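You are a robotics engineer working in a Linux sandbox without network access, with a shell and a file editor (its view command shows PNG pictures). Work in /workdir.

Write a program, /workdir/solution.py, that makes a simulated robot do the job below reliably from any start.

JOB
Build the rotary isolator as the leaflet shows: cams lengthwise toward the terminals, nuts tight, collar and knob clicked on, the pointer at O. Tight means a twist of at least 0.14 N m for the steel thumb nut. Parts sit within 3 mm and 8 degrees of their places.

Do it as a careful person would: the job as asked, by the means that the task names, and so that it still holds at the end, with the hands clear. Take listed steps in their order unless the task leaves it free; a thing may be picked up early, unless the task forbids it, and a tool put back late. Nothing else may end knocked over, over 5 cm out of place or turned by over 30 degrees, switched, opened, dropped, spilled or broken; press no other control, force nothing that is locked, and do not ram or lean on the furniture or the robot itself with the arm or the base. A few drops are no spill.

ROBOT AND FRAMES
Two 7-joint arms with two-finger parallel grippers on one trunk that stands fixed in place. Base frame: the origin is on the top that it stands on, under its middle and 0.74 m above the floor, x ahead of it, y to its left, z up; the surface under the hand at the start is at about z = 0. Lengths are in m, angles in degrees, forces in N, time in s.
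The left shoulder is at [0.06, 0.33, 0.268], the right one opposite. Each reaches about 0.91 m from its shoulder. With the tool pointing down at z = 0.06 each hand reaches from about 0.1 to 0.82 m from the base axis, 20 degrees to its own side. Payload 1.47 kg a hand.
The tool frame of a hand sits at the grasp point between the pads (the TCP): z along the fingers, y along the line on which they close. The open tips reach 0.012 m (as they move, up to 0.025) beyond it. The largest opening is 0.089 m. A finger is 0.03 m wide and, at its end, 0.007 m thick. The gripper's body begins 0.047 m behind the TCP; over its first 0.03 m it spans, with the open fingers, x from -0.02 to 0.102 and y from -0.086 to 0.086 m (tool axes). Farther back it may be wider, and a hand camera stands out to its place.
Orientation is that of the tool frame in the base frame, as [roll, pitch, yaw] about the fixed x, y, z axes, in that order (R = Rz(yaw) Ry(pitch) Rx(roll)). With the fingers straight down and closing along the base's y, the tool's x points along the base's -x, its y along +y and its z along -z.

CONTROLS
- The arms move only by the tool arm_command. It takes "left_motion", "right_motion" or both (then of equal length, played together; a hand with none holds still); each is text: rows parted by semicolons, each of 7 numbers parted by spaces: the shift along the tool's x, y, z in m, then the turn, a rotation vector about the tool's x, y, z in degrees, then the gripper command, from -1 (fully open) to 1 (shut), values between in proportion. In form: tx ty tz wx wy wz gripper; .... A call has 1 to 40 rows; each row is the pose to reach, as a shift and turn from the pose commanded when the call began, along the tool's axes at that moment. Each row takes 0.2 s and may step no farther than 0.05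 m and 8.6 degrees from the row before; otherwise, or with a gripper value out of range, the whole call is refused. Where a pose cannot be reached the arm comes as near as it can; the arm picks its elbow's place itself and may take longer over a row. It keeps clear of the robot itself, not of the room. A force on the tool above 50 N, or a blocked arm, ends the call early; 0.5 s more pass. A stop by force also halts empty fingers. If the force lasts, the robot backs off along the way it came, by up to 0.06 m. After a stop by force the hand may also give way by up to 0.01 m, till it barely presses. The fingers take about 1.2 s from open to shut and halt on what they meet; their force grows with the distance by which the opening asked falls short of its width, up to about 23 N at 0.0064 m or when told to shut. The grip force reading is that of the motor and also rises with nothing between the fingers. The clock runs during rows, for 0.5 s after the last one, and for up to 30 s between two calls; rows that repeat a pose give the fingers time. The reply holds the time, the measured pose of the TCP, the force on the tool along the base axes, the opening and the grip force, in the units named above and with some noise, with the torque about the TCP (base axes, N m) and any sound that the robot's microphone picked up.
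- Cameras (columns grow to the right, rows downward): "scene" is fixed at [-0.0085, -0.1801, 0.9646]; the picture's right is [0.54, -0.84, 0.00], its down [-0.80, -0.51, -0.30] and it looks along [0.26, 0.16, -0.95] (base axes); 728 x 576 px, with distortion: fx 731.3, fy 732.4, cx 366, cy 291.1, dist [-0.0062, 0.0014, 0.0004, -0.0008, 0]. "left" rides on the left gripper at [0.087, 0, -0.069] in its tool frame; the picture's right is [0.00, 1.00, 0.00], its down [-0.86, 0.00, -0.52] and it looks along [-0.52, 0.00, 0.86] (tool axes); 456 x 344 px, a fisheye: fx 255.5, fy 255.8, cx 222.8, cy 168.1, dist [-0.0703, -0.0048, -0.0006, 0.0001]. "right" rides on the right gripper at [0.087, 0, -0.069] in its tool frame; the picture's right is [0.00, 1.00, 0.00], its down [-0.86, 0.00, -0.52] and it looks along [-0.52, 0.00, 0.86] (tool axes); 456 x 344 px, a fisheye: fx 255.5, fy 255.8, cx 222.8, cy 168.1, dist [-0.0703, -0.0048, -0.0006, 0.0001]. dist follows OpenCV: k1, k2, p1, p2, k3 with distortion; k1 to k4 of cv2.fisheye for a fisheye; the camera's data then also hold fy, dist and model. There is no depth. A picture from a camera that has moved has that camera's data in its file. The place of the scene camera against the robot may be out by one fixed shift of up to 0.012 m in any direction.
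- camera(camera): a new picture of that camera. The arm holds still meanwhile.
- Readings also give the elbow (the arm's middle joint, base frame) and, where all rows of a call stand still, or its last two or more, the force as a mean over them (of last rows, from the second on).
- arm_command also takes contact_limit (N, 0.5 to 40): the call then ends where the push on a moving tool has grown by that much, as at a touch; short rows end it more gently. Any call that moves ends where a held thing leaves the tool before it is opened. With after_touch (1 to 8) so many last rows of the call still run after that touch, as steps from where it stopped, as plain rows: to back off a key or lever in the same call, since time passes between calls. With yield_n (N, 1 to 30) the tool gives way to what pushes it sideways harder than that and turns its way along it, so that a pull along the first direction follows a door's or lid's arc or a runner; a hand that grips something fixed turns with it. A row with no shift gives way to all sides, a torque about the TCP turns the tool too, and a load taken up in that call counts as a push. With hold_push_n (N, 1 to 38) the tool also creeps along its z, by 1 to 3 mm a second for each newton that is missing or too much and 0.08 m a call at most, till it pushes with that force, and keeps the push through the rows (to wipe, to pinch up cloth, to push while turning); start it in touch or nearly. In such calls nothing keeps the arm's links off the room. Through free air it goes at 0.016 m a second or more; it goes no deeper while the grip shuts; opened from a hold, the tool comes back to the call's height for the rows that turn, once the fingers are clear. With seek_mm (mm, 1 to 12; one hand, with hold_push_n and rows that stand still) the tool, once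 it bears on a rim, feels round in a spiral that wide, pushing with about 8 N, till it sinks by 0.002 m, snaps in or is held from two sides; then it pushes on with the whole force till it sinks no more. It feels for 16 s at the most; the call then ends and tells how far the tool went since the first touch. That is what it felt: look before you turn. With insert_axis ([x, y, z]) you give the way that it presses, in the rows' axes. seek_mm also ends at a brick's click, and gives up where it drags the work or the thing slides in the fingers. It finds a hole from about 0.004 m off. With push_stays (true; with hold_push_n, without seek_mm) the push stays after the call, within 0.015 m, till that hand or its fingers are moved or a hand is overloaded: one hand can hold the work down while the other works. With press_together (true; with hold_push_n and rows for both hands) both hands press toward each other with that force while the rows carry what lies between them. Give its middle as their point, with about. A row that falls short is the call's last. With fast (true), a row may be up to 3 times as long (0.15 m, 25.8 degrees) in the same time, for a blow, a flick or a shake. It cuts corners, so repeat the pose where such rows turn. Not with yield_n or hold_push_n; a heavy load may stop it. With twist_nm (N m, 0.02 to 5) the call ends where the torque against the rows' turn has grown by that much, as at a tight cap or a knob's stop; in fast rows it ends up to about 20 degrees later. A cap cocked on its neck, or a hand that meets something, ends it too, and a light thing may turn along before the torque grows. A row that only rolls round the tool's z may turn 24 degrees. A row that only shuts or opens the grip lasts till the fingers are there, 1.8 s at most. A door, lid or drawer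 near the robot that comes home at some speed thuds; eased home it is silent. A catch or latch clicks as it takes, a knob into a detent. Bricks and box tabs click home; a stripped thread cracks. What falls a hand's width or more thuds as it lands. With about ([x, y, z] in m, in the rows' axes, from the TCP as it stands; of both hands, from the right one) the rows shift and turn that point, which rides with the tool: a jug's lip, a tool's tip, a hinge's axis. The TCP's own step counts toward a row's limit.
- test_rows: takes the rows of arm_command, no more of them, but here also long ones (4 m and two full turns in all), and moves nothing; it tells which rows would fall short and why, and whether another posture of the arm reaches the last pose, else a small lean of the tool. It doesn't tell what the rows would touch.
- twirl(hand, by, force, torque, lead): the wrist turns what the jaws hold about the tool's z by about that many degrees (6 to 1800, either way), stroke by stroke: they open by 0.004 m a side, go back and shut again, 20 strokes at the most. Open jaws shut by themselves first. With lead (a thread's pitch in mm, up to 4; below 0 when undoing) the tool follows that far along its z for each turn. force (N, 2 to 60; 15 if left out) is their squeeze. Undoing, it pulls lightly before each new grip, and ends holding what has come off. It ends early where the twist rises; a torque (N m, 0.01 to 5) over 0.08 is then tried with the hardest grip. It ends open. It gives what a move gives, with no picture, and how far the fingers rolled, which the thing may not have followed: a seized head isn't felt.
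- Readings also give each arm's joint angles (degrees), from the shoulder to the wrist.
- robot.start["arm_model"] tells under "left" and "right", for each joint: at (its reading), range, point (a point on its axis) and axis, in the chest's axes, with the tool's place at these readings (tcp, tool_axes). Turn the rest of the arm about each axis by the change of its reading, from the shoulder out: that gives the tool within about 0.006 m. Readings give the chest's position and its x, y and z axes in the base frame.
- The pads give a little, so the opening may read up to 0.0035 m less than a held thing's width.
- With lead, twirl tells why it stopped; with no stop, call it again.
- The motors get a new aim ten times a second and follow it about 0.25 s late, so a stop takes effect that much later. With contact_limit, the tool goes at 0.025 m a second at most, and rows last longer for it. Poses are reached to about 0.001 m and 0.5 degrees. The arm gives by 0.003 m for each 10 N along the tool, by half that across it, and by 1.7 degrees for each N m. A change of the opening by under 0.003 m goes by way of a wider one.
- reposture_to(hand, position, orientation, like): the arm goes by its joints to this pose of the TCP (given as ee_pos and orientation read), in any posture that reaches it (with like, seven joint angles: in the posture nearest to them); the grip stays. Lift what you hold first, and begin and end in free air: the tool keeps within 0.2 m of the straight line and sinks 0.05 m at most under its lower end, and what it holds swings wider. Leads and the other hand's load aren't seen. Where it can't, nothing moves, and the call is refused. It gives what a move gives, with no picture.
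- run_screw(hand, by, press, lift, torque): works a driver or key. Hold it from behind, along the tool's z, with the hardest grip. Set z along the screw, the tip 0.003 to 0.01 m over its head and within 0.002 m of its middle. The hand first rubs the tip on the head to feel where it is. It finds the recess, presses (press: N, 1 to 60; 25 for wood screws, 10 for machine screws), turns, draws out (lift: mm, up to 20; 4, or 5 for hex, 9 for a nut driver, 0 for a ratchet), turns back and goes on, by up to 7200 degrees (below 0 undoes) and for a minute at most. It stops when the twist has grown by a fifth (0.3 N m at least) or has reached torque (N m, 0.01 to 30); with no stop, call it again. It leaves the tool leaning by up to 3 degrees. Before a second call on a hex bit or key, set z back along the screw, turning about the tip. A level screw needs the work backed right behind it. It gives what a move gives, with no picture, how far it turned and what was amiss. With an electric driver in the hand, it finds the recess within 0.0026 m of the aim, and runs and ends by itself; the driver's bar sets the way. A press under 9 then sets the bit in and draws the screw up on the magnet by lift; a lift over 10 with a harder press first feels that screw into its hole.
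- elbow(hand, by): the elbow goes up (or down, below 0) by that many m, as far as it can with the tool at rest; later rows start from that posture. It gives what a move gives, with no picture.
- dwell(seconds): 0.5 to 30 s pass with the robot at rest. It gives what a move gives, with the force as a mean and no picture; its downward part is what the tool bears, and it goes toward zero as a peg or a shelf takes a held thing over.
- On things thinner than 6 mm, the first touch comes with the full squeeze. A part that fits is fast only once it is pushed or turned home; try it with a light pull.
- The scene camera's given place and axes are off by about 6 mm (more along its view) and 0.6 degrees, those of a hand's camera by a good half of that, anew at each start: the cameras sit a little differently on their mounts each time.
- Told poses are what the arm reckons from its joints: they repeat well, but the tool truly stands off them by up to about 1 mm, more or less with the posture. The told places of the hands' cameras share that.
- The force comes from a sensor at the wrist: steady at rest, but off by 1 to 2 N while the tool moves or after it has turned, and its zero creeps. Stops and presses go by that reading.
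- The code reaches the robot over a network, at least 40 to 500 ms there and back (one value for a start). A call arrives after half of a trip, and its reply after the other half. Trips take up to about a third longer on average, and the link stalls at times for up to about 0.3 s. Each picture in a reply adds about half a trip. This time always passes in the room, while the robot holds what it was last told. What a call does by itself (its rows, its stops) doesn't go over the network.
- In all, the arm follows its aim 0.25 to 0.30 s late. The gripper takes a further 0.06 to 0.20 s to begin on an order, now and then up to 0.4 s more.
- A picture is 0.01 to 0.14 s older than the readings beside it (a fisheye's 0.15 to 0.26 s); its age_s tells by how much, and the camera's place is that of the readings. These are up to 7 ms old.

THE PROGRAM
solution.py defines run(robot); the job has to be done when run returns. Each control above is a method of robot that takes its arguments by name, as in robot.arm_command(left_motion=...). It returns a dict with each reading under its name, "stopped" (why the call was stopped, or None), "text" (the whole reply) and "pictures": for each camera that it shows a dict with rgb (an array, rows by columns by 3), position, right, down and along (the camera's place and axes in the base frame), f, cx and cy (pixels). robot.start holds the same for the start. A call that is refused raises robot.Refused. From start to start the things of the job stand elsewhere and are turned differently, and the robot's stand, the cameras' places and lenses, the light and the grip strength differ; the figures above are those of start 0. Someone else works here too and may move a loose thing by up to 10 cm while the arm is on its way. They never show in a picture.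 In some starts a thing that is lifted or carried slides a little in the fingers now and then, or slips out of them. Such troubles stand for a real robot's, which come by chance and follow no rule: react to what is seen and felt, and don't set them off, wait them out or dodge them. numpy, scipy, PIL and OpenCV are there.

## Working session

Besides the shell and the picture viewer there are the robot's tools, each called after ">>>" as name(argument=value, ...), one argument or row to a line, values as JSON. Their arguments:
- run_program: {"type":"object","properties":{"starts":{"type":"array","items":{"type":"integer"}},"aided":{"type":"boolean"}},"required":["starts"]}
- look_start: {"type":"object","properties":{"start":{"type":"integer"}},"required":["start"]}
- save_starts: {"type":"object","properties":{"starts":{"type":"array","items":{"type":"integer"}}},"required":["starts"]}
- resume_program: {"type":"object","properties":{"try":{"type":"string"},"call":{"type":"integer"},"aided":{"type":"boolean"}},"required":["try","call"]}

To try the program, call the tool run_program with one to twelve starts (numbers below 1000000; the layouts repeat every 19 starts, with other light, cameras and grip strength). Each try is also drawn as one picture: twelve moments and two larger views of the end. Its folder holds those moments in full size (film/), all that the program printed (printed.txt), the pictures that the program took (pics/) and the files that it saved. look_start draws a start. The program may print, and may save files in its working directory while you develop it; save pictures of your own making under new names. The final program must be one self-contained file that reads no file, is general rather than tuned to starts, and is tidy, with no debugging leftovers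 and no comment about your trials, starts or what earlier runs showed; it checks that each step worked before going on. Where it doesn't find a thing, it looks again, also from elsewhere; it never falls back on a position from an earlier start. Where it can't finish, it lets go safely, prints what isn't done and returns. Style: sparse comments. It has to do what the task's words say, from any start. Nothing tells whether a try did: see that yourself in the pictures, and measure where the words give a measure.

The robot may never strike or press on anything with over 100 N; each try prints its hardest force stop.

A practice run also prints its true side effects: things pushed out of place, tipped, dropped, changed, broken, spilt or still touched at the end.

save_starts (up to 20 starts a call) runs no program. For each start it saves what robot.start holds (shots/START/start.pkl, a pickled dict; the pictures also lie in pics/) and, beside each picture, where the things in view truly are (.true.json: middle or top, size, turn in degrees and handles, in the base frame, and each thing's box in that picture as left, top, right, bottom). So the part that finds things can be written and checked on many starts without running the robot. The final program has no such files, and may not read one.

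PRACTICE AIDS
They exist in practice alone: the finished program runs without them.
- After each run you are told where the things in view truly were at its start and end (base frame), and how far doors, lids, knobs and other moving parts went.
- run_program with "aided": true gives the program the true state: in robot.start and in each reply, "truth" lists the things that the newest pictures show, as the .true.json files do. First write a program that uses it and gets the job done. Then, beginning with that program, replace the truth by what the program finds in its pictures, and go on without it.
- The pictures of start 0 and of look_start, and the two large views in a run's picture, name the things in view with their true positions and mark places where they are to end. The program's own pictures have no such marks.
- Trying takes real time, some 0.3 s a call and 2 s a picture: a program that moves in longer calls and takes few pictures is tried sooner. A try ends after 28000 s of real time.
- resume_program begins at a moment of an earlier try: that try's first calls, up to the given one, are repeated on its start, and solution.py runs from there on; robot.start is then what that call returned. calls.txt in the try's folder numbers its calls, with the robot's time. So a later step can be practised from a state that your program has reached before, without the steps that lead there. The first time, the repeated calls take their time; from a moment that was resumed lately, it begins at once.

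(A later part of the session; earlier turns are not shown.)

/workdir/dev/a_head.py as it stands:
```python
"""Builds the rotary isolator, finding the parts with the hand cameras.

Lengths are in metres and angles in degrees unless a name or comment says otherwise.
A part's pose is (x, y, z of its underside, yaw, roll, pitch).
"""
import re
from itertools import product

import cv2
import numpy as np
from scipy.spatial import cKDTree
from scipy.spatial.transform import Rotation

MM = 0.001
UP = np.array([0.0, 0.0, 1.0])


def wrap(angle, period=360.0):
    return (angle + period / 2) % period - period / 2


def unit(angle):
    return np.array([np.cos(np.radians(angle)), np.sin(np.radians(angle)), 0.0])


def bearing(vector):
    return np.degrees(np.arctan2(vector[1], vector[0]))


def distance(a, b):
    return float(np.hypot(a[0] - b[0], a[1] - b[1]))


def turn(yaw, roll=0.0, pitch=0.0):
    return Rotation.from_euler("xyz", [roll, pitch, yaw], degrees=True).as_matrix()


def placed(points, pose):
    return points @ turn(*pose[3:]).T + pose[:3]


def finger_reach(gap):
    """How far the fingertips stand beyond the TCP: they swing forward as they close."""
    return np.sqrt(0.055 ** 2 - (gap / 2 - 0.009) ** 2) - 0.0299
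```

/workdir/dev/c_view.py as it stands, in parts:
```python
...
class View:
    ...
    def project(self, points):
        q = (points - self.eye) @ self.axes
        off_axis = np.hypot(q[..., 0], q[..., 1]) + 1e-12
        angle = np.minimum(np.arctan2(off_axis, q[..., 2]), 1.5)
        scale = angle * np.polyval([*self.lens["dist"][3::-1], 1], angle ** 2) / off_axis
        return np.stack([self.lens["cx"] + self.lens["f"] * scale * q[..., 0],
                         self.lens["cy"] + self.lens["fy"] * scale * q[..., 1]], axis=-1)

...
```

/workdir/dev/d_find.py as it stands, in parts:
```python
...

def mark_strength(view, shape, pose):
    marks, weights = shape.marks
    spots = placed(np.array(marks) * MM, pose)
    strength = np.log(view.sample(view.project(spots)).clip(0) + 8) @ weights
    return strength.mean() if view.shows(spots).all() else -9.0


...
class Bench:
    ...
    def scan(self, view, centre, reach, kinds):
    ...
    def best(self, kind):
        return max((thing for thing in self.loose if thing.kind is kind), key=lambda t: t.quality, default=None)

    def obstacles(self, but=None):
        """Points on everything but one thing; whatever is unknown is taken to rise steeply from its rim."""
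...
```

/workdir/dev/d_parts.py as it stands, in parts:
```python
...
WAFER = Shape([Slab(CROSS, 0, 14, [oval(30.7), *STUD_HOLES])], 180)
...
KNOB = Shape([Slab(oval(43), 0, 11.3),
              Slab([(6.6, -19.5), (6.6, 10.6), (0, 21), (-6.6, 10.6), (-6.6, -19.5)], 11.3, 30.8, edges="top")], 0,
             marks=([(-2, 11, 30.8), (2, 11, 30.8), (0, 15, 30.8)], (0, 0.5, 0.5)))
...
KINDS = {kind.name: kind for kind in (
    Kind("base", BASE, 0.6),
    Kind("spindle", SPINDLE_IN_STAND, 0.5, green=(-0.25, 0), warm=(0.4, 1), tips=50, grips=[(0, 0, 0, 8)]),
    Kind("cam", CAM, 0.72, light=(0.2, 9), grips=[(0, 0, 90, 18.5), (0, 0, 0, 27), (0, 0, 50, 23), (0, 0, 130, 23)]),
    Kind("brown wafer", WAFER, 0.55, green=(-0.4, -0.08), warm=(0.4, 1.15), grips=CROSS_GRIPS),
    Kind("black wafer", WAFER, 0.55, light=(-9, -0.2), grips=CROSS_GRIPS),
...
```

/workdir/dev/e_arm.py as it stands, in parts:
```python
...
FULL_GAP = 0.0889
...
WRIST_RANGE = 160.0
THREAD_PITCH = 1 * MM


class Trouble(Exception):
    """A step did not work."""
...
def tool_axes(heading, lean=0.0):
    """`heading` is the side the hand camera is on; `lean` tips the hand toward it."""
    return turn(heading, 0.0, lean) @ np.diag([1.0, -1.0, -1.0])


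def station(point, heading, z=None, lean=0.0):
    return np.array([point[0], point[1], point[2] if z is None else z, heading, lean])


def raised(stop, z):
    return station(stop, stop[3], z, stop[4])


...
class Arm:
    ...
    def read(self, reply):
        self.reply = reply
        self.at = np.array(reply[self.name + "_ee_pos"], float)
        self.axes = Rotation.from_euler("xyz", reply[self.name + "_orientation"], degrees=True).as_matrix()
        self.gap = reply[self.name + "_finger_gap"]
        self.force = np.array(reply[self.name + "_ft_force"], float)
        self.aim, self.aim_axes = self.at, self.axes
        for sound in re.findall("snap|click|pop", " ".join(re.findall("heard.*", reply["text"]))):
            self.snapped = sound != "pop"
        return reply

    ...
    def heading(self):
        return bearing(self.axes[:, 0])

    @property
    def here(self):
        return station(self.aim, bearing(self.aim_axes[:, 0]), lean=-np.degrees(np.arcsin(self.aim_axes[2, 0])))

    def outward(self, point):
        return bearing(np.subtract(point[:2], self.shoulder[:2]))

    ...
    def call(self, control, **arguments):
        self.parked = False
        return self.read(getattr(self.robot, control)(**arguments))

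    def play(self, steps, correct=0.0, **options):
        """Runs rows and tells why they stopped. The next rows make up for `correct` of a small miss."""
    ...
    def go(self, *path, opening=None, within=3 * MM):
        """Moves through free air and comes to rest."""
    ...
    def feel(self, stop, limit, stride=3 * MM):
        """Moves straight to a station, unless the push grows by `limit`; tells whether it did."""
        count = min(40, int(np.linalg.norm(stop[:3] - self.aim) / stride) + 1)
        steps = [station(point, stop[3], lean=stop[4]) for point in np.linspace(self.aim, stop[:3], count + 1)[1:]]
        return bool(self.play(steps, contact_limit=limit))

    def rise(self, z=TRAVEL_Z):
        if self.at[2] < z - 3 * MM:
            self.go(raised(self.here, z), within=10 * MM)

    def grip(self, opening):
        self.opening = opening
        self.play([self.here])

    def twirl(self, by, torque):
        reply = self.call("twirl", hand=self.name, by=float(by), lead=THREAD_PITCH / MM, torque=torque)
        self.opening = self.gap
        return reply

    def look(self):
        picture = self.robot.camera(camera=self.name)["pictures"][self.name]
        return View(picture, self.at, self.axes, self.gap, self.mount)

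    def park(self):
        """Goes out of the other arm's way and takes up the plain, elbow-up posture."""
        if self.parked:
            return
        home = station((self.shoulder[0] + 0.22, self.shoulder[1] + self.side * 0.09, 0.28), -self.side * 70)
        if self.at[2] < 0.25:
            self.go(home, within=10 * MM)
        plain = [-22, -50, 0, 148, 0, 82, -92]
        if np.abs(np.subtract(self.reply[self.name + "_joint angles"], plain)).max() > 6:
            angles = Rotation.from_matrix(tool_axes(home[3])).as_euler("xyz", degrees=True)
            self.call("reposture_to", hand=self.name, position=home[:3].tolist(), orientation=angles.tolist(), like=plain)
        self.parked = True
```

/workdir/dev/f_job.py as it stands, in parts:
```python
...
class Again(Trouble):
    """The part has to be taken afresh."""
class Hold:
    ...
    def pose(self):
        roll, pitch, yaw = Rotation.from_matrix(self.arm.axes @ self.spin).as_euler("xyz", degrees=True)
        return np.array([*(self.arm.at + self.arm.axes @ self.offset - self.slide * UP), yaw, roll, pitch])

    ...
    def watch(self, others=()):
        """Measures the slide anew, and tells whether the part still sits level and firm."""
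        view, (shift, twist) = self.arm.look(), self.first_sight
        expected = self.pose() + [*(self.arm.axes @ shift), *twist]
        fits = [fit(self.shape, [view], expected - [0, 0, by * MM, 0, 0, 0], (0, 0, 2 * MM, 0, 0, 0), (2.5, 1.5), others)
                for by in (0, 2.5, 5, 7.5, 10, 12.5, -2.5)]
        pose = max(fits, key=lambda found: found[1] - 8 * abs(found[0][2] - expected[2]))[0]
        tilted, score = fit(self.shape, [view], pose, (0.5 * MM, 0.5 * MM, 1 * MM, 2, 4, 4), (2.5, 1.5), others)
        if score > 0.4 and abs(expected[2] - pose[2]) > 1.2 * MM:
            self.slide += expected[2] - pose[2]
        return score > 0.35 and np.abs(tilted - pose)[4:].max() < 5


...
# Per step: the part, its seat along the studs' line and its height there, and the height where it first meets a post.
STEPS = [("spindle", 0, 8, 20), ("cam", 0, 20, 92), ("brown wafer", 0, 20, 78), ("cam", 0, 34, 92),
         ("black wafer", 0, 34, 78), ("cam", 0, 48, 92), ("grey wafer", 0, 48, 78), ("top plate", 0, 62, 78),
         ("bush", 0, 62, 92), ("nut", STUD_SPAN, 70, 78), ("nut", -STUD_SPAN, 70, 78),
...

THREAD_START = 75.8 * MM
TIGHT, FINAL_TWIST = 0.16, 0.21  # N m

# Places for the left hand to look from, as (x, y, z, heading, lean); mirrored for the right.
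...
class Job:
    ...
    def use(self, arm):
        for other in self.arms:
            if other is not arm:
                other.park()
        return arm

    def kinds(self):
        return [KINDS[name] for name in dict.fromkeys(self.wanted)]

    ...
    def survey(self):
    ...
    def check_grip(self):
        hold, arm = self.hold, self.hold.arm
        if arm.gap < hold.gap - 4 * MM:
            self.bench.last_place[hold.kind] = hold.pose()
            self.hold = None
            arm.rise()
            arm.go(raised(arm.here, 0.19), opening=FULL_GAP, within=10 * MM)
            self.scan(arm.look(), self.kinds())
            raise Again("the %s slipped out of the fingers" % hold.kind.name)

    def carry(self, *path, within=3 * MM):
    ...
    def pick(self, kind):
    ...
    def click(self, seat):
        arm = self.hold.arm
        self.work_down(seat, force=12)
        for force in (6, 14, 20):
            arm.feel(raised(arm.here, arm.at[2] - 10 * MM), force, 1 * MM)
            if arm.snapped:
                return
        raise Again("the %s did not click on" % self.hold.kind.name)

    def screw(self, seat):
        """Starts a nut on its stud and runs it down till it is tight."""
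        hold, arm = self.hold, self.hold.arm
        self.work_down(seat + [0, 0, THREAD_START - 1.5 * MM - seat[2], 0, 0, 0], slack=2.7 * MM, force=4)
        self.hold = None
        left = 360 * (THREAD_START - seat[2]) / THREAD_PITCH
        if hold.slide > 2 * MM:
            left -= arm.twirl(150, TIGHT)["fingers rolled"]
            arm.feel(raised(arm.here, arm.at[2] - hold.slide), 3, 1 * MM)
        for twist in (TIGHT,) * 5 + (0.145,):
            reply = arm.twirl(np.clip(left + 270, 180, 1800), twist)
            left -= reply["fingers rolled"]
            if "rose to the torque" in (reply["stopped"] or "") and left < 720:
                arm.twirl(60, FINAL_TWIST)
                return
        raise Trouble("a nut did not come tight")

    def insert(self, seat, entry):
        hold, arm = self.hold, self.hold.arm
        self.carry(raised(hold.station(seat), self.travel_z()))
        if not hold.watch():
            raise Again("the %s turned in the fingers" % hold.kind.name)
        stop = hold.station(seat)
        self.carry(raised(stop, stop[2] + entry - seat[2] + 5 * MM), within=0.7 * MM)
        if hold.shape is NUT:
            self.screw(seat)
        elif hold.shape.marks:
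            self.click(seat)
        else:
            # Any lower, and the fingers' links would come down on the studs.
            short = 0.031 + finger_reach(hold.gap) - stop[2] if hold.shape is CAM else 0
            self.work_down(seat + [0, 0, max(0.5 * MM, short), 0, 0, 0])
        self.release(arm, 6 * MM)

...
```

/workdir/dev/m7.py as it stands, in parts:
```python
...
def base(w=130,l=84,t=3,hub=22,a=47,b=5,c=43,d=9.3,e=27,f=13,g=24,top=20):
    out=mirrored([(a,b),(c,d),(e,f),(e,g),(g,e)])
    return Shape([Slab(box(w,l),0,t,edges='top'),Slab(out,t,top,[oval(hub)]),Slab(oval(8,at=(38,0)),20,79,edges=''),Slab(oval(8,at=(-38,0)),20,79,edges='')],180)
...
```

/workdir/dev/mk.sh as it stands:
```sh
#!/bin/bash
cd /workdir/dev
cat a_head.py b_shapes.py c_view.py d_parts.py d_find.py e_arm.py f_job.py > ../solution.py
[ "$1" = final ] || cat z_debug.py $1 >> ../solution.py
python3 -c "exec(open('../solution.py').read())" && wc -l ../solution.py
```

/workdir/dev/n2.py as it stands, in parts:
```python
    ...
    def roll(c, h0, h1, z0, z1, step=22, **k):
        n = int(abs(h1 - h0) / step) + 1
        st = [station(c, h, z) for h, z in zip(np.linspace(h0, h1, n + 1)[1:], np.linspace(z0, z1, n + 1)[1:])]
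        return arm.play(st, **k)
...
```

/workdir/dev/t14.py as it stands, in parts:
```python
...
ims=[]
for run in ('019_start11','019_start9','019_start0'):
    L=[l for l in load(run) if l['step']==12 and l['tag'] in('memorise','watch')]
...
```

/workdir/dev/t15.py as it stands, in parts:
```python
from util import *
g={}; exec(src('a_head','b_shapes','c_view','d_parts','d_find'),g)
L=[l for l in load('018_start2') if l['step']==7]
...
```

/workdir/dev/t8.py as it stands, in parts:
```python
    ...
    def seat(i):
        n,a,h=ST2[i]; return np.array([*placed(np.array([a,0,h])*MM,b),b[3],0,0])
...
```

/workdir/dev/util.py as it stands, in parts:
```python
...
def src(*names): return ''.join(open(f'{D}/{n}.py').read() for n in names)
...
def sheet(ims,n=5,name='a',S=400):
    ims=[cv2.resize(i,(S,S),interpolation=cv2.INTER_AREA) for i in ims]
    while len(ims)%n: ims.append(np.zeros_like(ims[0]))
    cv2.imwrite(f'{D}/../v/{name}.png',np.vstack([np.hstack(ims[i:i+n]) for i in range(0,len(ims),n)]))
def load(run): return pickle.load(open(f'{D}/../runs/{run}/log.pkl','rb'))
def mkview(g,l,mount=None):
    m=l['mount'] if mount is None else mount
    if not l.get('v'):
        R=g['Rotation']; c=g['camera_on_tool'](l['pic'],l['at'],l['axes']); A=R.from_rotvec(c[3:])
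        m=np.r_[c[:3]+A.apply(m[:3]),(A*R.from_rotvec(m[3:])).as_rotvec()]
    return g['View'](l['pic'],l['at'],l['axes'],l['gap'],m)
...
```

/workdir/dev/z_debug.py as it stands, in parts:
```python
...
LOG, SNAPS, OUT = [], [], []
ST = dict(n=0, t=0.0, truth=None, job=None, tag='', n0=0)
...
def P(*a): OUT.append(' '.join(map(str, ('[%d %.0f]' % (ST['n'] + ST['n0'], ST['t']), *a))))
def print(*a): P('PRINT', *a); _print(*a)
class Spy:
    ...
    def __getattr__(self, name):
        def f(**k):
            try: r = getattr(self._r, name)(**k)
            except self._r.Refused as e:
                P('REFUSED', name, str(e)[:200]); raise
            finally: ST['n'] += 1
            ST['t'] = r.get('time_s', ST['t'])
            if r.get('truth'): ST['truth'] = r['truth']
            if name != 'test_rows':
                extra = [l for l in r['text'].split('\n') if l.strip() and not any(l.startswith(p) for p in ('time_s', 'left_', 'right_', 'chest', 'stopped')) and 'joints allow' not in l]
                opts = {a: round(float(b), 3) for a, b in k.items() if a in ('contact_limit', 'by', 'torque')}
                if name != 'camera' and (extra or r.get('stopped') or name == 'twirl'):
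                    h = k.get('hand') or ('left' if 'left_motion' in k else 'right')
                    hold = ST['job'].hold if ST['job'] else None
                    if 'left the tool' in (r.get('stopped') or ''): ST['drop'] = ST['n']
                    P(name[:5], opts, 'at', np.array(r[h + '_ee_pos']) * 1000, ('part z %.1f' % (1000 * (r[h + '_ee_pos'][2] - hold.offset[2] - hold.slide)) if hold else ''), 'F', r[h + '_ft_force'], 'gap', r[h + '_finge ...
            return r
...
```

```bash
cd /workdir/dev; cat > t16.py <<'EOF'
from util import *
g={}; exec(src('a_head','b_shapes','c_view','d_parts','d_find'),g)
def crop(l,c,r,S=450):
    v=mkview(g,l); uv=v.project(np.array([c]))[0]
    half=max(8,int(r*255/np.linalg.norm(v.eye-c))); z=S/2/half
    M=np.array([[-z,0,S/2+z*uv[0]],[0,-z,S/2+z*uv[1]]])
    return cv2.warpAffine(np.ascontiguousarray(l['pic']['rgb'][...,::-1]),M,(S,S),flags=cv2.INTER_CUBIC)
if __name__=='__main__':
    ims=[]
    L=load('019_start0')
    def tr(l,name):
        T=[t for t in l['truth'] if name in t['name']]
        return min(T,key=lambda t:np.linalg.norm(np.subtract(t['centre'],l['at'])))
    for step,name,r in ((0,'spindle',.06),(2,'brown',.06),(1,'cam',.025),(8,'bush',.025),(9,'nut',.025)):
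        ls=[l for l in L if l['step']==step and l['tag'] in('grab','watch')]
        for l in ls[-2:]:
            ims.append(crop(l,np.array(tr(l,name)['centre']),r))
    L=load('018_start1')
    for l in L:
        T=[t for t in l['truth'] or [] if 'nut' in t['name'] and t.get('tilt',0)>45]
        if T and len(ims)<16 and np.linalg.norm(mkview(g,l).eye-T[0]['centre'])<.32:
            ims.append(crop(l,np.array(T[0]['centre']),.025)); last=T[0]
    print(last)
    sheet(ims,4,S=450)
EOF
python3 t16.py
```

```text
{'name': 'steel thumb nut', 'centre': [0.363, -0.174, 0.011], 'size': [0.022, 0.022, 0.014], 'yaw': -171.0, 'tilt': 90, 'foot_top_z': [-0.004, 0.026]}
```

View /workdir/v/a.png

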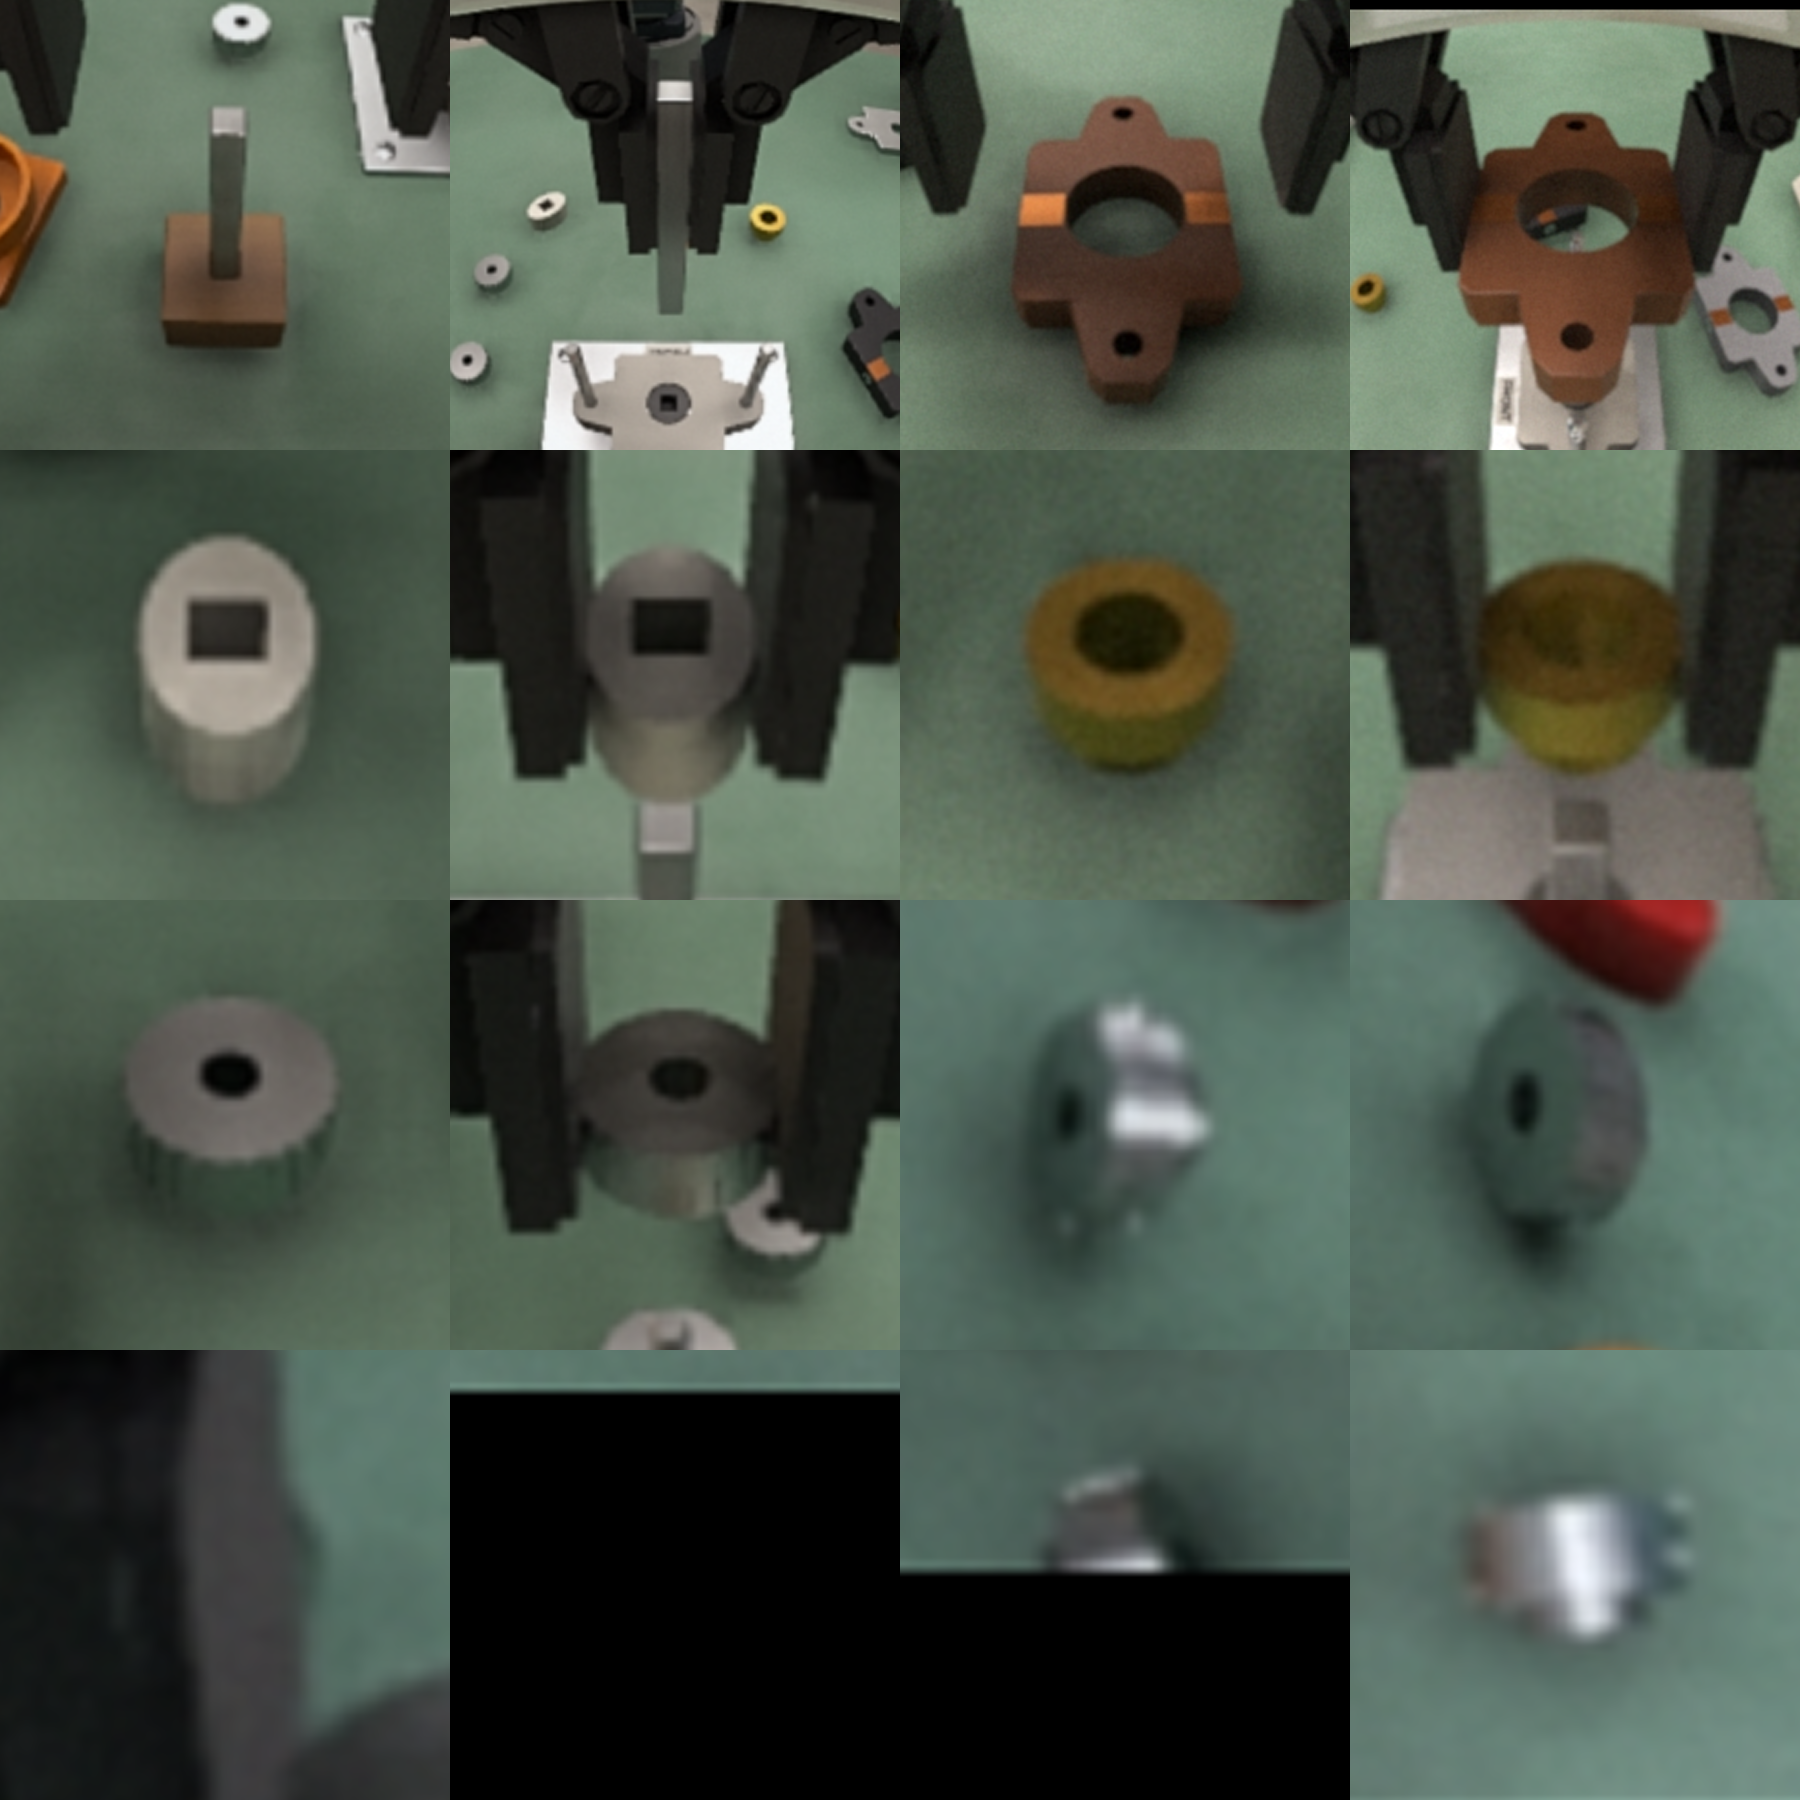

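```bash
cd /workdir/dev; cp -r /workdir/dev /workdir/dev_019; python3 - <<'EOF'
import re
def sub(f, a, b):
    s = open(f).read(); assert s.count(a) == 1, (f, a, s.count(a)); open(f, 'w').write(s.replace(a, b))

sub('e_arm.py', '''        self.force = np.array(reply[self.name + "_ft_force"], float)
''', '''        self.joints = np.array(reply[self.name + "_joint angles"], float)
        self.force = np.array(reply[self.name + "_ft_force"], float)
''')
sub('e_arm.py', '''        return bearing(self.axes[:, 0])
''', '''        return bearing(self.axes[:, 1]) + 90
''')
sub('e_arm.py', '''        return station(self.aim, bearing(self.aim_axes[:, 0]), lean=-np.degrees(np.arcsin(self.aim_axes[2, 0])))
''', '''        return station(self.aim, bearing(self.aim_axes[:, 1]) + 90, lean=lean_of(self.aim_axes))
''')
sub('e_arm.py', '''def station(point, heading''', '''def lean_of(axes):
    return np.degrees(np.arctan2(-axes[2, 0], -axes[2, 2]))


def station(point, heading''')
sub('e_arm.py', '''    def twirl(self, by, torque):
        reply = self.call("twirl", hand=self.name, by=float(by), lead=THREAD_PITCH / MM, torque=torque)
        self.opening = self.gap
        return reply
''', '''    def roll(self, wind, point, step=22.0, **options):
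        """Turns the hand till the wrist joint stands at `wind`; tells how far clockwise, and whether it was stopped."""
        start, before = self.here, self.side * self.joints[6]
        stops = np.linspace(start, station(point, start[3] + wind - before), int(abs(wind - before) / step) + 2)
        stopped = self.play(stops[1:], **options)
        return before - self.side * self.joints[6], bool(stopped)

    def meets_twist(self, torque):
        reply = self.call("twirl", hand=self.name, by=70.0, torque=torque)
        self.opening = self.gap
        return "rose to the torque" in (reply["stopped"] or "")
''')
sub('e_arm.py', '''np.abs(np.subtract(self.reply[self.name + "_joint angles"], plain)).max() > 6''', '''np.abs(self.joints - plain).max() > 6''')
sub('e_arm.py', '''THREAD_PITCH = 1 * MM
''', '')
sub('f_job.py', '''THREAD_START = 75.8 * MM
TIGHT, FINAL_TWIST = 0.16, 0.21  # N m
''', '''THREAD_START, THREAD_PITCH = 75.8 * MM, 1 * MM
SNUG, TIGHT, HARDEST = 0.12, 0.15, 0.24  # N m
''')
s = open('f_job.py').read()
a, b = s.index('        left = 360 * (THREAD_START'), s.index('    def insert(self')
s = s[:a] + '''        axis, height = arm.aim.copy(), THREAD_START

        def regrip(wind):
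            axis[:] = *seat[:2], max(height, seat[2]) + 3.5 * MM + finger_reach(hold.gap)
            arm.grip(hold.gap + 7 * MM)
            arm.roll(wind, axis)
            arm.grip(0)

        for _ in range(15):
            rolled, snug = arm.roll(-120, axis - THREAD_PITCH * 2 / 3 * UP, twist_nm=SNUG)
            height -= THREAD_PITCH * rolled / 360
            if snug and height < seat[2] + 1.5 * MM:
                for _ in range(3):
                    regrip(40)
                    arm.roll(-30, axis, step=4, twist_nm=HARDEST)
                regrip(40)
                if arm.meets_twist(TIGHT):
                    return
            regrip(120)
            if arm.gap < hold.gap - 4 * MM:
                self.lose(hold)
        arm.grip(hold.gap + 7 * MM)
        raise Trouble("a nut did not come tight")

''' + s[b:]
open('f_job.py', 'w').write(s)
sub('f_job.py', '''        hold, arm = self.hold, self.hold.arm
        if arm.gap < hold.gap - 4 * MM:
            self.bench.last_place[hold.kind] = hold.pose()
            self.hold = None
            arm.rise()
            arm.go(raised(arm.here, 0.19), opening=FULL_GAP, within=10 * MM)
            self.scan(arm.look(), self.kinds())
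            raise Again("the %s slipped out of the fingers" % hold.kind.name)
''', '''        if self.hold.arm.gap < self.hold.gap - 4 * MM:
            self.lose(self.hold)

    def lose(self, hold):
        arm = hold.arm
        self.bench.last_place[hold.kind] = hold.pose()
        self.hold = None
        arm.grip(hold.gap + 7 * MM)
        arm.rise()
        arm.go(raised(arm.here, 0.19), opening=FULL_GAP, within=10 * MM)
        self.scan(arm.look(), self.kinds())
        raise Again("the %s slipped out of the fingers" % hold.kind.name)
''')
sub('f_job.py', '''        pose = max(fits, key=lambda found: found[1] - 8 * abs(found[0][2] - expected[2]))[0]
''', '''        pose = max(fits, key=lambda found: found[1] + 0.3 * mark_strength(view, self.shape, found[0])
                   - 8 * abs(found[0][2] - expected[2]))[0]
''')
sub('d_find.py', '''def mark_strength(view, shape, pose):
''', '''def mark_strength(view, shape, pose):
    if not shape.marks:
        return 0.0
''')
sub('f_job.py', "arm.at[2] - 10 * MM), force, 1 * MM)", "arm.at[2] - 15 * MM), force, 1 * MM)")
sub('f_job.py', '''            if other is not arm:
''', '''            if other is not arm or abs(arm.joints[2]) > 75 and not self.hold:
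''')
sub('z_debug.py', "if a in ('contact_limit', 'by', 'torque')}", "if a in ('contact_limit', 'by', 'torque', 'twist_nm')}")
sub('z_debug.py', "r.get('stopped') or name == 'twirl'):", "r.get('stopped') or name == 'twirl' or 'twist_nm' in k):")
sub('z_debug.py', "'gap', r[h + '_finger_gap'], '|',", "'gap', r[h + '_finger_gap'], 'J7', r[h + '_joint angles'][6], 'Tz', r[h + '_torque'][2], '|',")
EOF
cat > t14.py <<'EOF'
from util import *
import glob
g={}; exec(src('a_head','b_shapes','c_view','d_parts','d_find'),g)
for d in sorted(glob.glob('../runs/019_*')):
    run=os.path.basename(d)
    for l in load(run):
        if l['step'] in (11,12) and l['tag']=='watch':
            v=mkview(g,l); sh=g['KNOB' if l['step']==12 else 'COLLAR']
            F=[g['fit'](sh,[v],l['hold']-[0,0,b/1000,0,0,0],(0,0,.002,0,0,0),(2.5,1.5)) for b in (0,2.5,5,7.5,10,12.5,-2.5)]
            print(run,l['step'],[round(float(s+0.3*(g['mark_strength'](v,sh,p)-g['mark_strength'](v,sh,l['hold']))-8*abs(p[2]-l['hold'][2])),2) for p,s in F])
EOF
python3 t14.py
```

```text
019_start0 11 [0.61, 0.18, 0.23, 0.23, 1.69, 1.58, 0.61]
019_start0 12 [0.49, 0.14, 0.15, 0.1, 0.21, 0.21, 0.4]
019_start10 11 [0.48, 0.08, -0.09, -0.02, -0.2, -0.32, 0.09]
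019_start10 12 [0.63, 0.35, 0.09, -0.1, -0.01, 0.0, 0.2]
019_start11 11 [0.48, 0.07, -0.04, 0.02, -0.14, -0.2, 0.35]
019_start11 12 [0.38, 0.14, 0.02, -0.06, 0.04, 0.02, 0.31]
019_start13 11 [0.52, 0.06, -0.06, 0.04, -0.18, -0.32, 0.39]
019_start13 12 [0.51, 0.17, 0.13, 0.05, 0.1, 0.11, 0.37]
019_start15 11 [0.58, 0.06, -0.07, 0.01, -0.14, -0.08, 0.03]
019_start15 12 [0.66, 0.26, -0.0, -0.17, 0.0, 0.0, 0.26]
019_start5 11 [0.52, 0.09, 0.04, 0.22, 0.04, 0.02, -1.31]
019_start5 12 [0.6, 0.46, 0.06, -0.15, 0.11, 0.12, 0.47]
019_start9 11 [0.46, 0.08, -0.09, 0.03, -0.22, -0.36, 0.12]
019_start9 12 [0.44, 0.43, 0.14, -0.0, -0.15, -0.14, 0.33]
```

```bash
cd /workdir/dev; cat > ed.py <<'EOF'
def sub(f, a, b):
    s = open(f).read(); assert s.count(a) == 1, (f, a, s.count(a)); open(f, 'w').write(s.replace(a, b))
def between(f, a, b, new):
    s = open(f).read(); assert s.count(a) == 1, (f, a, s.count(a)); i = s.index(a); j = s.index(b, i); open(f, 'w').write(s[:i] + new + s[j:])
EOF
python3 - <<'EOF'
from ed import *
sub('f_job.py', '''        pose = max(fits, key=lambda found: found[1] + 0.3 * mark_strength(view, self.shape, found[0])
                   - 8 * abs(found[0][2] - expected[2]))[0]
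''', '''        pose = max(fits, key=lambda found: found[1] - 8 * abs(found[0][2] - expected[2])
                   + (0.3 * mark_strength(view, KNOB, found[0]) if self.shape is KNOB else 0))[0]
''')
sub('d_find.py', '''    if not shape.marks:
        return 0.0
''', '')
EOF
cat > h1.py <<'EOF'

# ---- harness: tip parts over and photograph them
def truth_of(job, name, near):
    T = [t for t in ST['truth'] or [] if name.split()[0] in t['name'] and name.split()[-1] in t['name']]
    return min(T, key=lambda t: np.linalg.norm(np.subtract(t['centre'][:2], near[:2]))) if T else None
def photos(job, arm, name, near, tag):
    arm.go(station(near, arm.outward(near), 0.16), opening=FULL_GAP, within=0.01)
    arm.look(); LOG[-1].update(tag=tag, name=name)
    t = truth_of(job, name, near)
    if not t: return None
    c = np.array(t['centre'])
    for tw in (-70, 70, 0):
        arm.go(station(c, arm.outward(c) + tw, 0.075 if distance(c, job.base[arm]) > 0.13 else 0.14), within=0.01)
        arm.look(); LOG[-1].update(tag=tag, name=name)
    t = truth_of(job, name, c); print(tag, t)
    return t
def free_spot(job, arm):
    ob = job.bench.obstacles(); best = None
    for x, y in product(np.arange(0.2, 0.52, 0.02), np.arange(-0.1, 0.45, 0.02)):
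        s = np.array([x, arm.side * y, 0.03]); r = distance(s, arm.shoulder)
        if not 0.36 < r < 0.55: continue
        u = unit(arm.outward(s))
        line = np.array([s - k * u for k in np.arange(-0.04, 0.12, 0.02)])
        m = cKDTree(ob[:, :2]).query(line[:, :2])[0].min()
        if best is None or m > best[0]: best = (m, s)
    P('free', best)
    return best[1]
def lay(job, arm, lean, gap):
    s = free_spot(job, arm); h = arm.outward(s)
    arm.go(raised(arm.here, 0.16), station(s, h, 0.16), station(s, h, 0.14, lean), station(s, h, 0.08, lean), within=0.01)
    arm.feel(station(s, h, 0.0, lean), 3)
    print('contact lean', lean, 'tcp z %.1f' % (1000 * arm.at[2]), 'J', arm.joints, 'gap', arm.gap, 'r %.2f' % distance(s, arm.shoulder))
    arm.grip(gap + 0.016); job.hold = None
    back = arm.here; back[:3] -= 0.03 * arm.axes[:, 2]
    arm.go(back, raised(back, 0.15), within=0.01)
    return s + 0.02 * unit(h), h
def build(job):
    job.survey()
    k = int(round(job.base[job.arms[0]][1] * 1000 + 80) // 50)
    names = [['nut', 'knob', 'cam'], ['bush', 'collar', 'spindle'], ['brown wafer', 'nut', 'cam', 'bush'], ['knob', 'collar', 'grey wafer', 'spindle'], ['black wafer', 'bush', 'nut']][k]
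    for name in names:
        try:
            job.pick(KINDS[name]); arm = job.hold.arm; gap = job.hold.gap
            near, h = lay(job, arm, -80, gap)
            t = photos(job, arm, name, near, 'side')
            if t and 45 < t['tilt'] < 110 and name != 'spindle':
                c = np.array(t['centre']); tips = max(0.007, c[2] - 0.006)
                stop = station(np.array([*c[:2], tips]) - finger_reach(gap) * tool_axes(h, 18)[:, 2], h, lean=18)
                arm.go(raised(stop, 0.14), raised(stop, stop[2] + 2 * c[2]), opening=gap + 0.02)
                arm.feel(stop, 4); arm.grip(0); print('regrip', arm.gap)
                near, h = lay(job, arm, -72, gap)
                t = photos(job, arm, name, near, 'over')
            if t: job.bench.fixed.append((KINDS[name].shape if name != 'spindle' else WAFER, np.array([*t['centre'][:2], 0, t['yaw'], 0, 0])))
            arm.rise()
        except Trouble as e:
            print('trouble', name, e); job.hold = None
            for arm in job.arms: arm.rise()
Job.build = build
EOF
./mk.sh h1.py
```

```text
1310 ../solution.py
```

>>> run_program(
  starts=[5,10,0,9,11],
  aided=true,
)

```text
start 5: the program ran to its end; ended at 117 s after 75 calls; force stops 0; side effects: switch nut0 is still touched; picture: runs/025_start5/film.png
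truly, at the start (base frame, m): square spindle middle [0.415, -0.195, 0.046], turned -90.0 degrees; brown contact wafer middle [0.414, 0.11, 0.007], turned 122.0 degrees; white cam middle [0.184, -0.28, 0.007], turned -145.0 degrees; black contact wafer middle [0.152, 0.183, 0.007], turned 72.0 degrees; white cam middle [0.158, -0.204, 0.007], turned 43.0 degrees; grey contact wafer middle [0.427, -0.025, 0.007], turned -172.0 degrees; white cam middle [0.181, -0.342, 0.007], turned 118.0 degrees; top plate middle [0.232, 0.047, 0.004], turned -161.0 degrees; brass bush middle [0.277, 0.119, 0.008], turned -32.0 degrees; steel thumb nut middle [0.294, -0.262, 0.007], turned -135.0 degrees; steel thumb nut middle [0.363, -0.268, 0.007], turned -17.0 degrees; orange collar middle [0.452, -0.273, 0.011], turned 30.0 degrees; red pointer knob middle [0.5, -0.417, 0.016], turned 145.0 degrees; red lead middle [0.342, -0.48, 0.003]; yellow lead middle [0.342, -0.578, 0.003]; red plug middle [0.223, -0.504, 0.006], turned -90.0 degrees
truly, at the end (base frame, m): square spindle middle [0.415, -0.195, 0.046], turned -90.0 degrees; brown contact wafer middle [0.414, 0.11, 0.007], turned 122.0 degrees; white cam middle [0.184, -0.28, 0.007], turned -145.0 degrees; black contact wafer middle [0.152, 0.183, 0.007], turned 72.0 degrees; white cam middle [0.158, -0.204, 0.007], turned 43.0 degrees; grey contact wafer middle [0.427, -0.025, 0.007], turned -172.0 degrees; white cam middle [0.181, -0.342, 0.007], turned 118.0 degrees; top plate middle [0.232, 0.047, 0.004], turned -161.0 degrees; brass bush middle [0.277, 0.119, 0.008], turned -32.0 degrees; steel thumb nut middle [0.28, -0.419, 0.257], turned -80.0 degrees; steel thumb nut middle [0.363, -0.268, 0.007], turned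 -17.0 degrees; orange collar middle [0.452, -0.273, 0.011], turned 30.0 degrees; red pointer knob middle [0.5, -0.417, 0.016], turned 145.0 degrees; red plug middle [0.223, -0.456, 0.006], turned -90.0 degrees; red plug middle [0.223, -0.504, 0.006], turned -90.0 degrees; red lead middle [0.342, -0.48, 0.003]
truly, parts that move: detent hub turns from 0 (shut) to 90 (open) degrees: 0 at the start, 0 to 0 on the way, 0 at the end
trouble nut the right hand fell short
Stopped: it found no way there; nothing moved. Not done: spindle, cam, brown wafer, cam, black wafer, cam, grey wafer, top plate, bush, nut, nut, collar, knob.
While clearing the hands: it found no way there; nothing moved.

start 10: the program ran to its end; ended at 143 s after 78 calls; force stops 0; side effects: switch bush is still touched; picture: runs/025_start10/film.png
truly, at the start (base frame, m): square spindle middle [0.415, -0.145, 0.046], turned -90.0 degrees; brown contact wafer middle [0.403, 0.213, 0.007], turned -69.0 degrees; white cam middle [0.241, -0.173, 0.007], turned 25.0 degrees; black contact wafer middle [0.213, 0.092, 0.007], turned -139.0 degrees; white cam middle [0.147, -0.174, 0.007], turned -4.0 degrees; grey contact wafer middle [0.277, 0.226, 0.007], turned 167.0 degrees; white cam middle [0.242, -0.262, 0.007], turned -144.0 degrees; top plate middle [0.187, -0.039, 0.004], turned 59.0 degrees; brass bush middle [0.427, 0.038, 0.008], turned 170.0 degrees; steel thumb nut middle [0.348, -0.172, 0.007], turned 148.0 degrees; steel thumb nut middle [0.226, -0.356, 0.007], turned -50.0 degrees; orange collar middle [0.416, -0.219, 0.011], turned 22.0 degrees; red pointer knob middle [0.453, -0.316, 0.016], turned 160.0 degrees; leaflet middle [0.601, -0.023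, 0.133], turned -83.0 degrees; red lead middle [0.342, -0.43, 0.003]; detent hub middle [0.325, -0.03, 0.012], turned to 0.0 degrees (shut 0.0, open 90.0)
truly, at the end (base frame, m): square spindle middle [0.415, -0.145, 0.046], turned -90.0 degrees; brown contact wafer middle [0.403, 0.213, 0.007], turned -69.0 degrees; white cam middle [0.241, -0.173, 0.007], turned 25.0 degrees; black contact wafer middle [0.213, 0.092, 0.007], turned -139.0 degrees; white cam middle [0.147, -0.174, 0.007], turned -4.0 degrees; grey contact wafer middle [0.277, 0.226, 0.007], turned 167.0 degrees; white cam middle [0.242, -0.262, 0.007], turned -144.0 degrees; top plate middle [0.187, -0.039, 0.004], turned 59.0 degrees; brass bush middle [0.28, 0.42, 0.254], turned 160.0 degrees; steel thumb nut middle [0.348, -0.172, 0.007], turned 148.0 degrees; steel thumb nut middle [0.226, -0.356, 0.007], turned -50.0 degrees; orange collar middle [0.416, -0.219, 0.011], turned 22.0 degrees; red pointer knob middle [0.453, -0.316, 0.016], turned 160.0 degrees; red plug middle [0.223, -0.406, 0.006], turned -90.0 degrees; red plug middle [0.223, -0.454, 0.006], turned -90.0 degrees; red lead middle [0.342, -0.43, 0.003]
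truly, parts that move: detent hub turns from 0 (shut) to 90 (open) degrees: 0 at the start, 0 to 0 on the way, 0 at the end
trouble bush the left hand fell short
Stopped: it found no way there; nothing moved. Not done: spindle, cam, brown wafer, cam, black wafer, cam, grey wafer, top plate, bush, nut, nut, collar, knob.
While clearing the hands: it found no way there; nothing moved.

start 0: the program ran to its end; ended at 146 s after 78 calls; force stops 0; side effects: switch pole0 is still touched; picture: runs/025_start0/film.png
truly, at the start (base frame, m): square spindle middle [0.415, -0.095, 0.046], turned -90.0 degrees; brown contact wafer middle [0.369, 0.249, 0.007], turned -178.0 degrees; white cam middle [0.191, -0.058, 0.007], turned -138.0 degrees; black contact wafer middle [0.297, 0.155, 0.007], turned 25.0 degrees; white cam middle [0.29, -0.19, 0.007], turned 110.0 degrees; grey contact wafer middle [0.421, 0.067, 0.007], turned -77.0 degrees; white cam middle [0.293, -0.262, 0.007], turned 85.0 degrees; top plate middle [0.089, 0.215, 0.004], turned 91.0 degrees; brass bush middle [0.202, 0.083, 0.008], turned -123.0 degrees; steel thumb nut middle [0.301, -0.089, 0.007], turned -51.0 degrees; steel thumb nut middle [0.242, -0.085, 0.007], turned 40.0 degrees; orange collar middle [0.389, -0.184, 0.011], turned -107.0 degrees; red pointer knob middle [0.365, -0.298, 0.016], turned -79.0 degrees; leaflet middle [0.58, -0.022, 0.133], turned -92.0 degrees; detent hub middle [0.325, 0.02, 0.012], turned to 0.0 degrees (shut 0.0, open 90.0); red lead middle [0.342, -0.38, 0.003]
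truly, at the end (base frame, m): square spindle middle [0.415, -0.095, 0.046], turned -90.0 degrees; brown contact wafer middle [0.28, 0.419, 0.26], turned 110.0 degrees; white cam middle [0.191, -0.058, 0.007], turned -138.0 degrees; black contact wafer middle [0.297, 0.155, 0.007], turned 25.0 degrees; white cam middle [0.29, -0.19, 0.007], turned 110.0 degrees; grey contact wafer middle [0.421, 0.067, 0.007], turned -77.0 degrees; white cam middle [0.293, -0.262, 0.007], turned 85.0 degrees; top plate middle [0.089, 0.215, 0.004], turned 91.0 degrees; brass bush middle [0.202, 0.083, 0.008], turned -123.0 degrees; steel thumb nut middle [0.301, -0.089, 0.007], turned -51.0 degrees; steel thumb nut middle [0.242, -0.085, 0.007], turned 40.0 degrees; orange collar middle [0.389, -0.184, 0.011], turned -107.0 degrees; red pointer knob middle [0.365, -0.298, 0.016], turned -79.0 degrees; red plug middle [0.223, -0.404, 0.006], turned -90.0 degrees; yellow plug middle [0.223, -0.454, 0.006], turned -90.0 degrees; red plug middle [0.223, -0.356, 0.006], turned -90.0 degrees
truly, parts that move: detent hub turns from 0 (shut) to 90 (open) degrees: 0 at the start, 0 to 0 on the way, 0 at the end
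trouble brown wafer the left hand fell short
Stopped: it found no way there; nothing moved. Not done: spindle, cam, brown wafer, cam, black wafer, cam, grey wafer, top plate, bush, nut, nut, collar, knob.
While clearing the hands: it found no way there; nothing moved.

start 9: the program ran to its end; ended at 211 s after 110 calls; force stops 0; side effects: none; picture: runs/025_start9/film.png
truly, at the start (base frame, m): square spindle middle [0.365, -0.045, 0.046], turned -90.0 degrees; brown contact wafer middle [0.418, 0.265, 0.007], turned -35.0 degrees; white cam middle [0.193, -0.05, 0.007], turned 65.0 degrees; black contact wafer middle [0.073, 0.199, 0.007], turned -58.0 degrees; white cam middle [0.102, -0.041, 0.007], turned 34.0 degrees; grey contact wafer middle [0.255, 0.263, 0.007], turned -55.0 degrees; white cam middle [0.102, -0.171, 0.007], turned 132.0 degrees; top plate middle [0.136, 0.065, 0.004], turned 86.0 degrees; brass bush middle [0.35, 0.059, 0.008], turned 167.0 degrees; steel thumb nut middle [0.281, -0.066, 0.007], turned -56.0 degrees; steel thumb nut middle [0.228, -0.227, 0.007], turned -49.0 degrees; orange collar middle [0.363, -0.158, 0.011], turned -112.0 degrees; red pointer knob middle [0.375, -0.263, 0.016], turned -3.0 degrees; leaflet middle [0.536, -0.014, 0.133], turned -88.0 degrees; detent hub middle [0.275, 0.07, 0.012], turned to 0.0 degrees (shut 0.0, open 90.0); red lead middle [0.292, -0.33, 0.003]
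truly, at the end (base frame, m): square spindle middle [0.365, -0.045, 0.046], turned -90.0 degrees; brown contact wafer middle [0.418, 0.265, 0.007], turned -35.0 degrees; white cam middle [0.193, -0.05, 0.007], turned 65.0 degrees; black contact wafer middle [0.073, 0.199, 0.007], turned -58.0 degrees; white cam middle [0.102, -0.041, 0.007], turned 34.0 degrees; grey contact wafer middle [0.255, 0.263, 0.007], turned -55.0 degrees; white cam middle [0.102, -0.171, 0.007], turned 132.0 degrees; top plate middle [0.136, 0.065, 0.004], turned 86.0 degrees; brass bush middle [0.35, 0.059, 0.008], turned 167.0 degrees; steel thumb nut middle [0.281, -0.066, 0.007], turned -56.0 degrees; steel thumb nut middle [0.228, -0.227, 0.007], turned -49.0 degrees; orange collar middle [0.363, -0.158, 0.011], turned -112.0 degrees; red pointer knob middle [0.467, -0.369, 0.015], turned -101.0 degrees; yellow lead middle [0.292, -0.428, 0.003]; red lead middle [0.292, -0.33, 0.003]; yellow plug middle [0.173, -0.404, 0.006], turned -90.0 degrees
truly, parts that move: detent hub turns from 0 (shut) to 90 (open) degrees: 0 at the start, 0 to 0 on the way, 0 at the end
contact lean -80 tcp z 78.5 J [-66.5  84.3  48.6 154.3 -23.5 -94.8 -66.7] gap 0.0128 r 0.44
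side {'name': 'red pointer knob', 'centre': [0.467, -0.369, 0.015], 'size': [0.043, 0.043, 0.031], 'yaw': -101.0, 'tilt': 130, 'foot_top_z': [-0.011, 0.041]}
trouble collar the right hand fell short
trouble grey wafer the right hand fell short
trouble spindle the right hand fell short
The isolator is built.
While clearing the hands: the right hand fell short.

start 11: the program ran to its end; ended at 191 s after 107 calls; force stops 0; side effects: none; picture: runs/025_start11/film.png
truly, at the start (base frame, m): square spindle middle [0.415, 0.005, 0.046], turned -90.0 degrees; brown contact wafer middle [0.422, 0.106, 0.007], turned 82.0 degrees; white cam middle [0.28, -0.016, 0.007], turned 124.0 degrees; black contact wafer middle [0.121, 0.215, 0.007], turned -73.0 degrees; white cam middle [0.143, -0.017, 0.007], turned 92.0 degrees; grey contact wafer middle [0.189, 0.071, 0.007], turned -57.0 degrees; white cam middle [0.153, -0.202, 0.007], turned -178.0 degrees; top plate middle [0.329, 0.295, 0.004], turned -103.0 degrees; brass bush middle [0.2, -0.013, 0.008], turned -127.0 degrees; steel thumb nut middle [0.423, -0.097, 0.007], turned -46.0 degrees; steel thumb nut middle [0.312, -0.198, 0.007], turned -156.0 degrees; orange collar middle [0.342, -0.013, 0.011], turned -91.0 degrees; red pointer knob middle [0.516, -0.166, 0.016], turned 146.0 degrees; leaflet middle [0.587, 0.11, 0.133], turned -94.0 degrees; detent hub middle [0.325, 0.12, 0.012], turned to 0.0 degrees (shut 0.0, open 90.0); red lead middle [0.342, -0.28, 0.003]
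truly, at the end (base frame, m): square spindle middle [0.415, 0.005, 0.046], turned -90.0 degrees; brown contact wafer middle [0.422, 0.106, 0.007], turned 82.0 degrees; white cam middle [0.28, -0.016, 0.007], turned 124.0 degrees; black contact wafer middle [0.57, 0.456, 0.007], turned 14.0 degrees; white cam middle [0.143, -0.017, 0.007], turned 92.0 degrees; grey contact wafer middle [0.189, 0.071, 0.007], turned -57.0 degrees; white cam middle [0.153, -0.202, 0.007], turned -178.0 degrees; top plate middle [0.329, 0.295, 0.004], turned -103.0 degrees; brass bush middle [0.2, -0.013, 0.008], turned -127.0 degrees; steel thumb nut middle [0.423, -0.097, 0.007], turned -46.0 degrees; steel thumb nut middle [0.312, -0.198, 0.007], turned -156.0 degrees; orange collar middle [0.342, -0.013, 0.011], turned -91.0 degrees; red pointer knob middle [0.516, -0.166, 0.016], turned 146.0 degrees; yellow plug middle [0.223, -0.402, 0.006], turned -90.0 degrees; yellow plug middle [0.223, -0.354, 0.006], turned -90.0 degrees; yellow lead middle [0.342, -0.378, 0.003]
truly, parts that move: detent hub turns from 0 (shut) to 90 (open) degrees: 0 at the start, 0 to 0 on the way, 0 at the end
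contact lean -80 tcp z 88.2 J [-71.4  79.9  49.1 153.3 -20.6 -94.7 -62. ] gap 0.054 r 0.45
trouble black wafer the left hand fell short
trouble bush the left hand fell short
trouble nut the left hand fell short
The isolator is built.
While clearing the hands: the left hand fell short.
```

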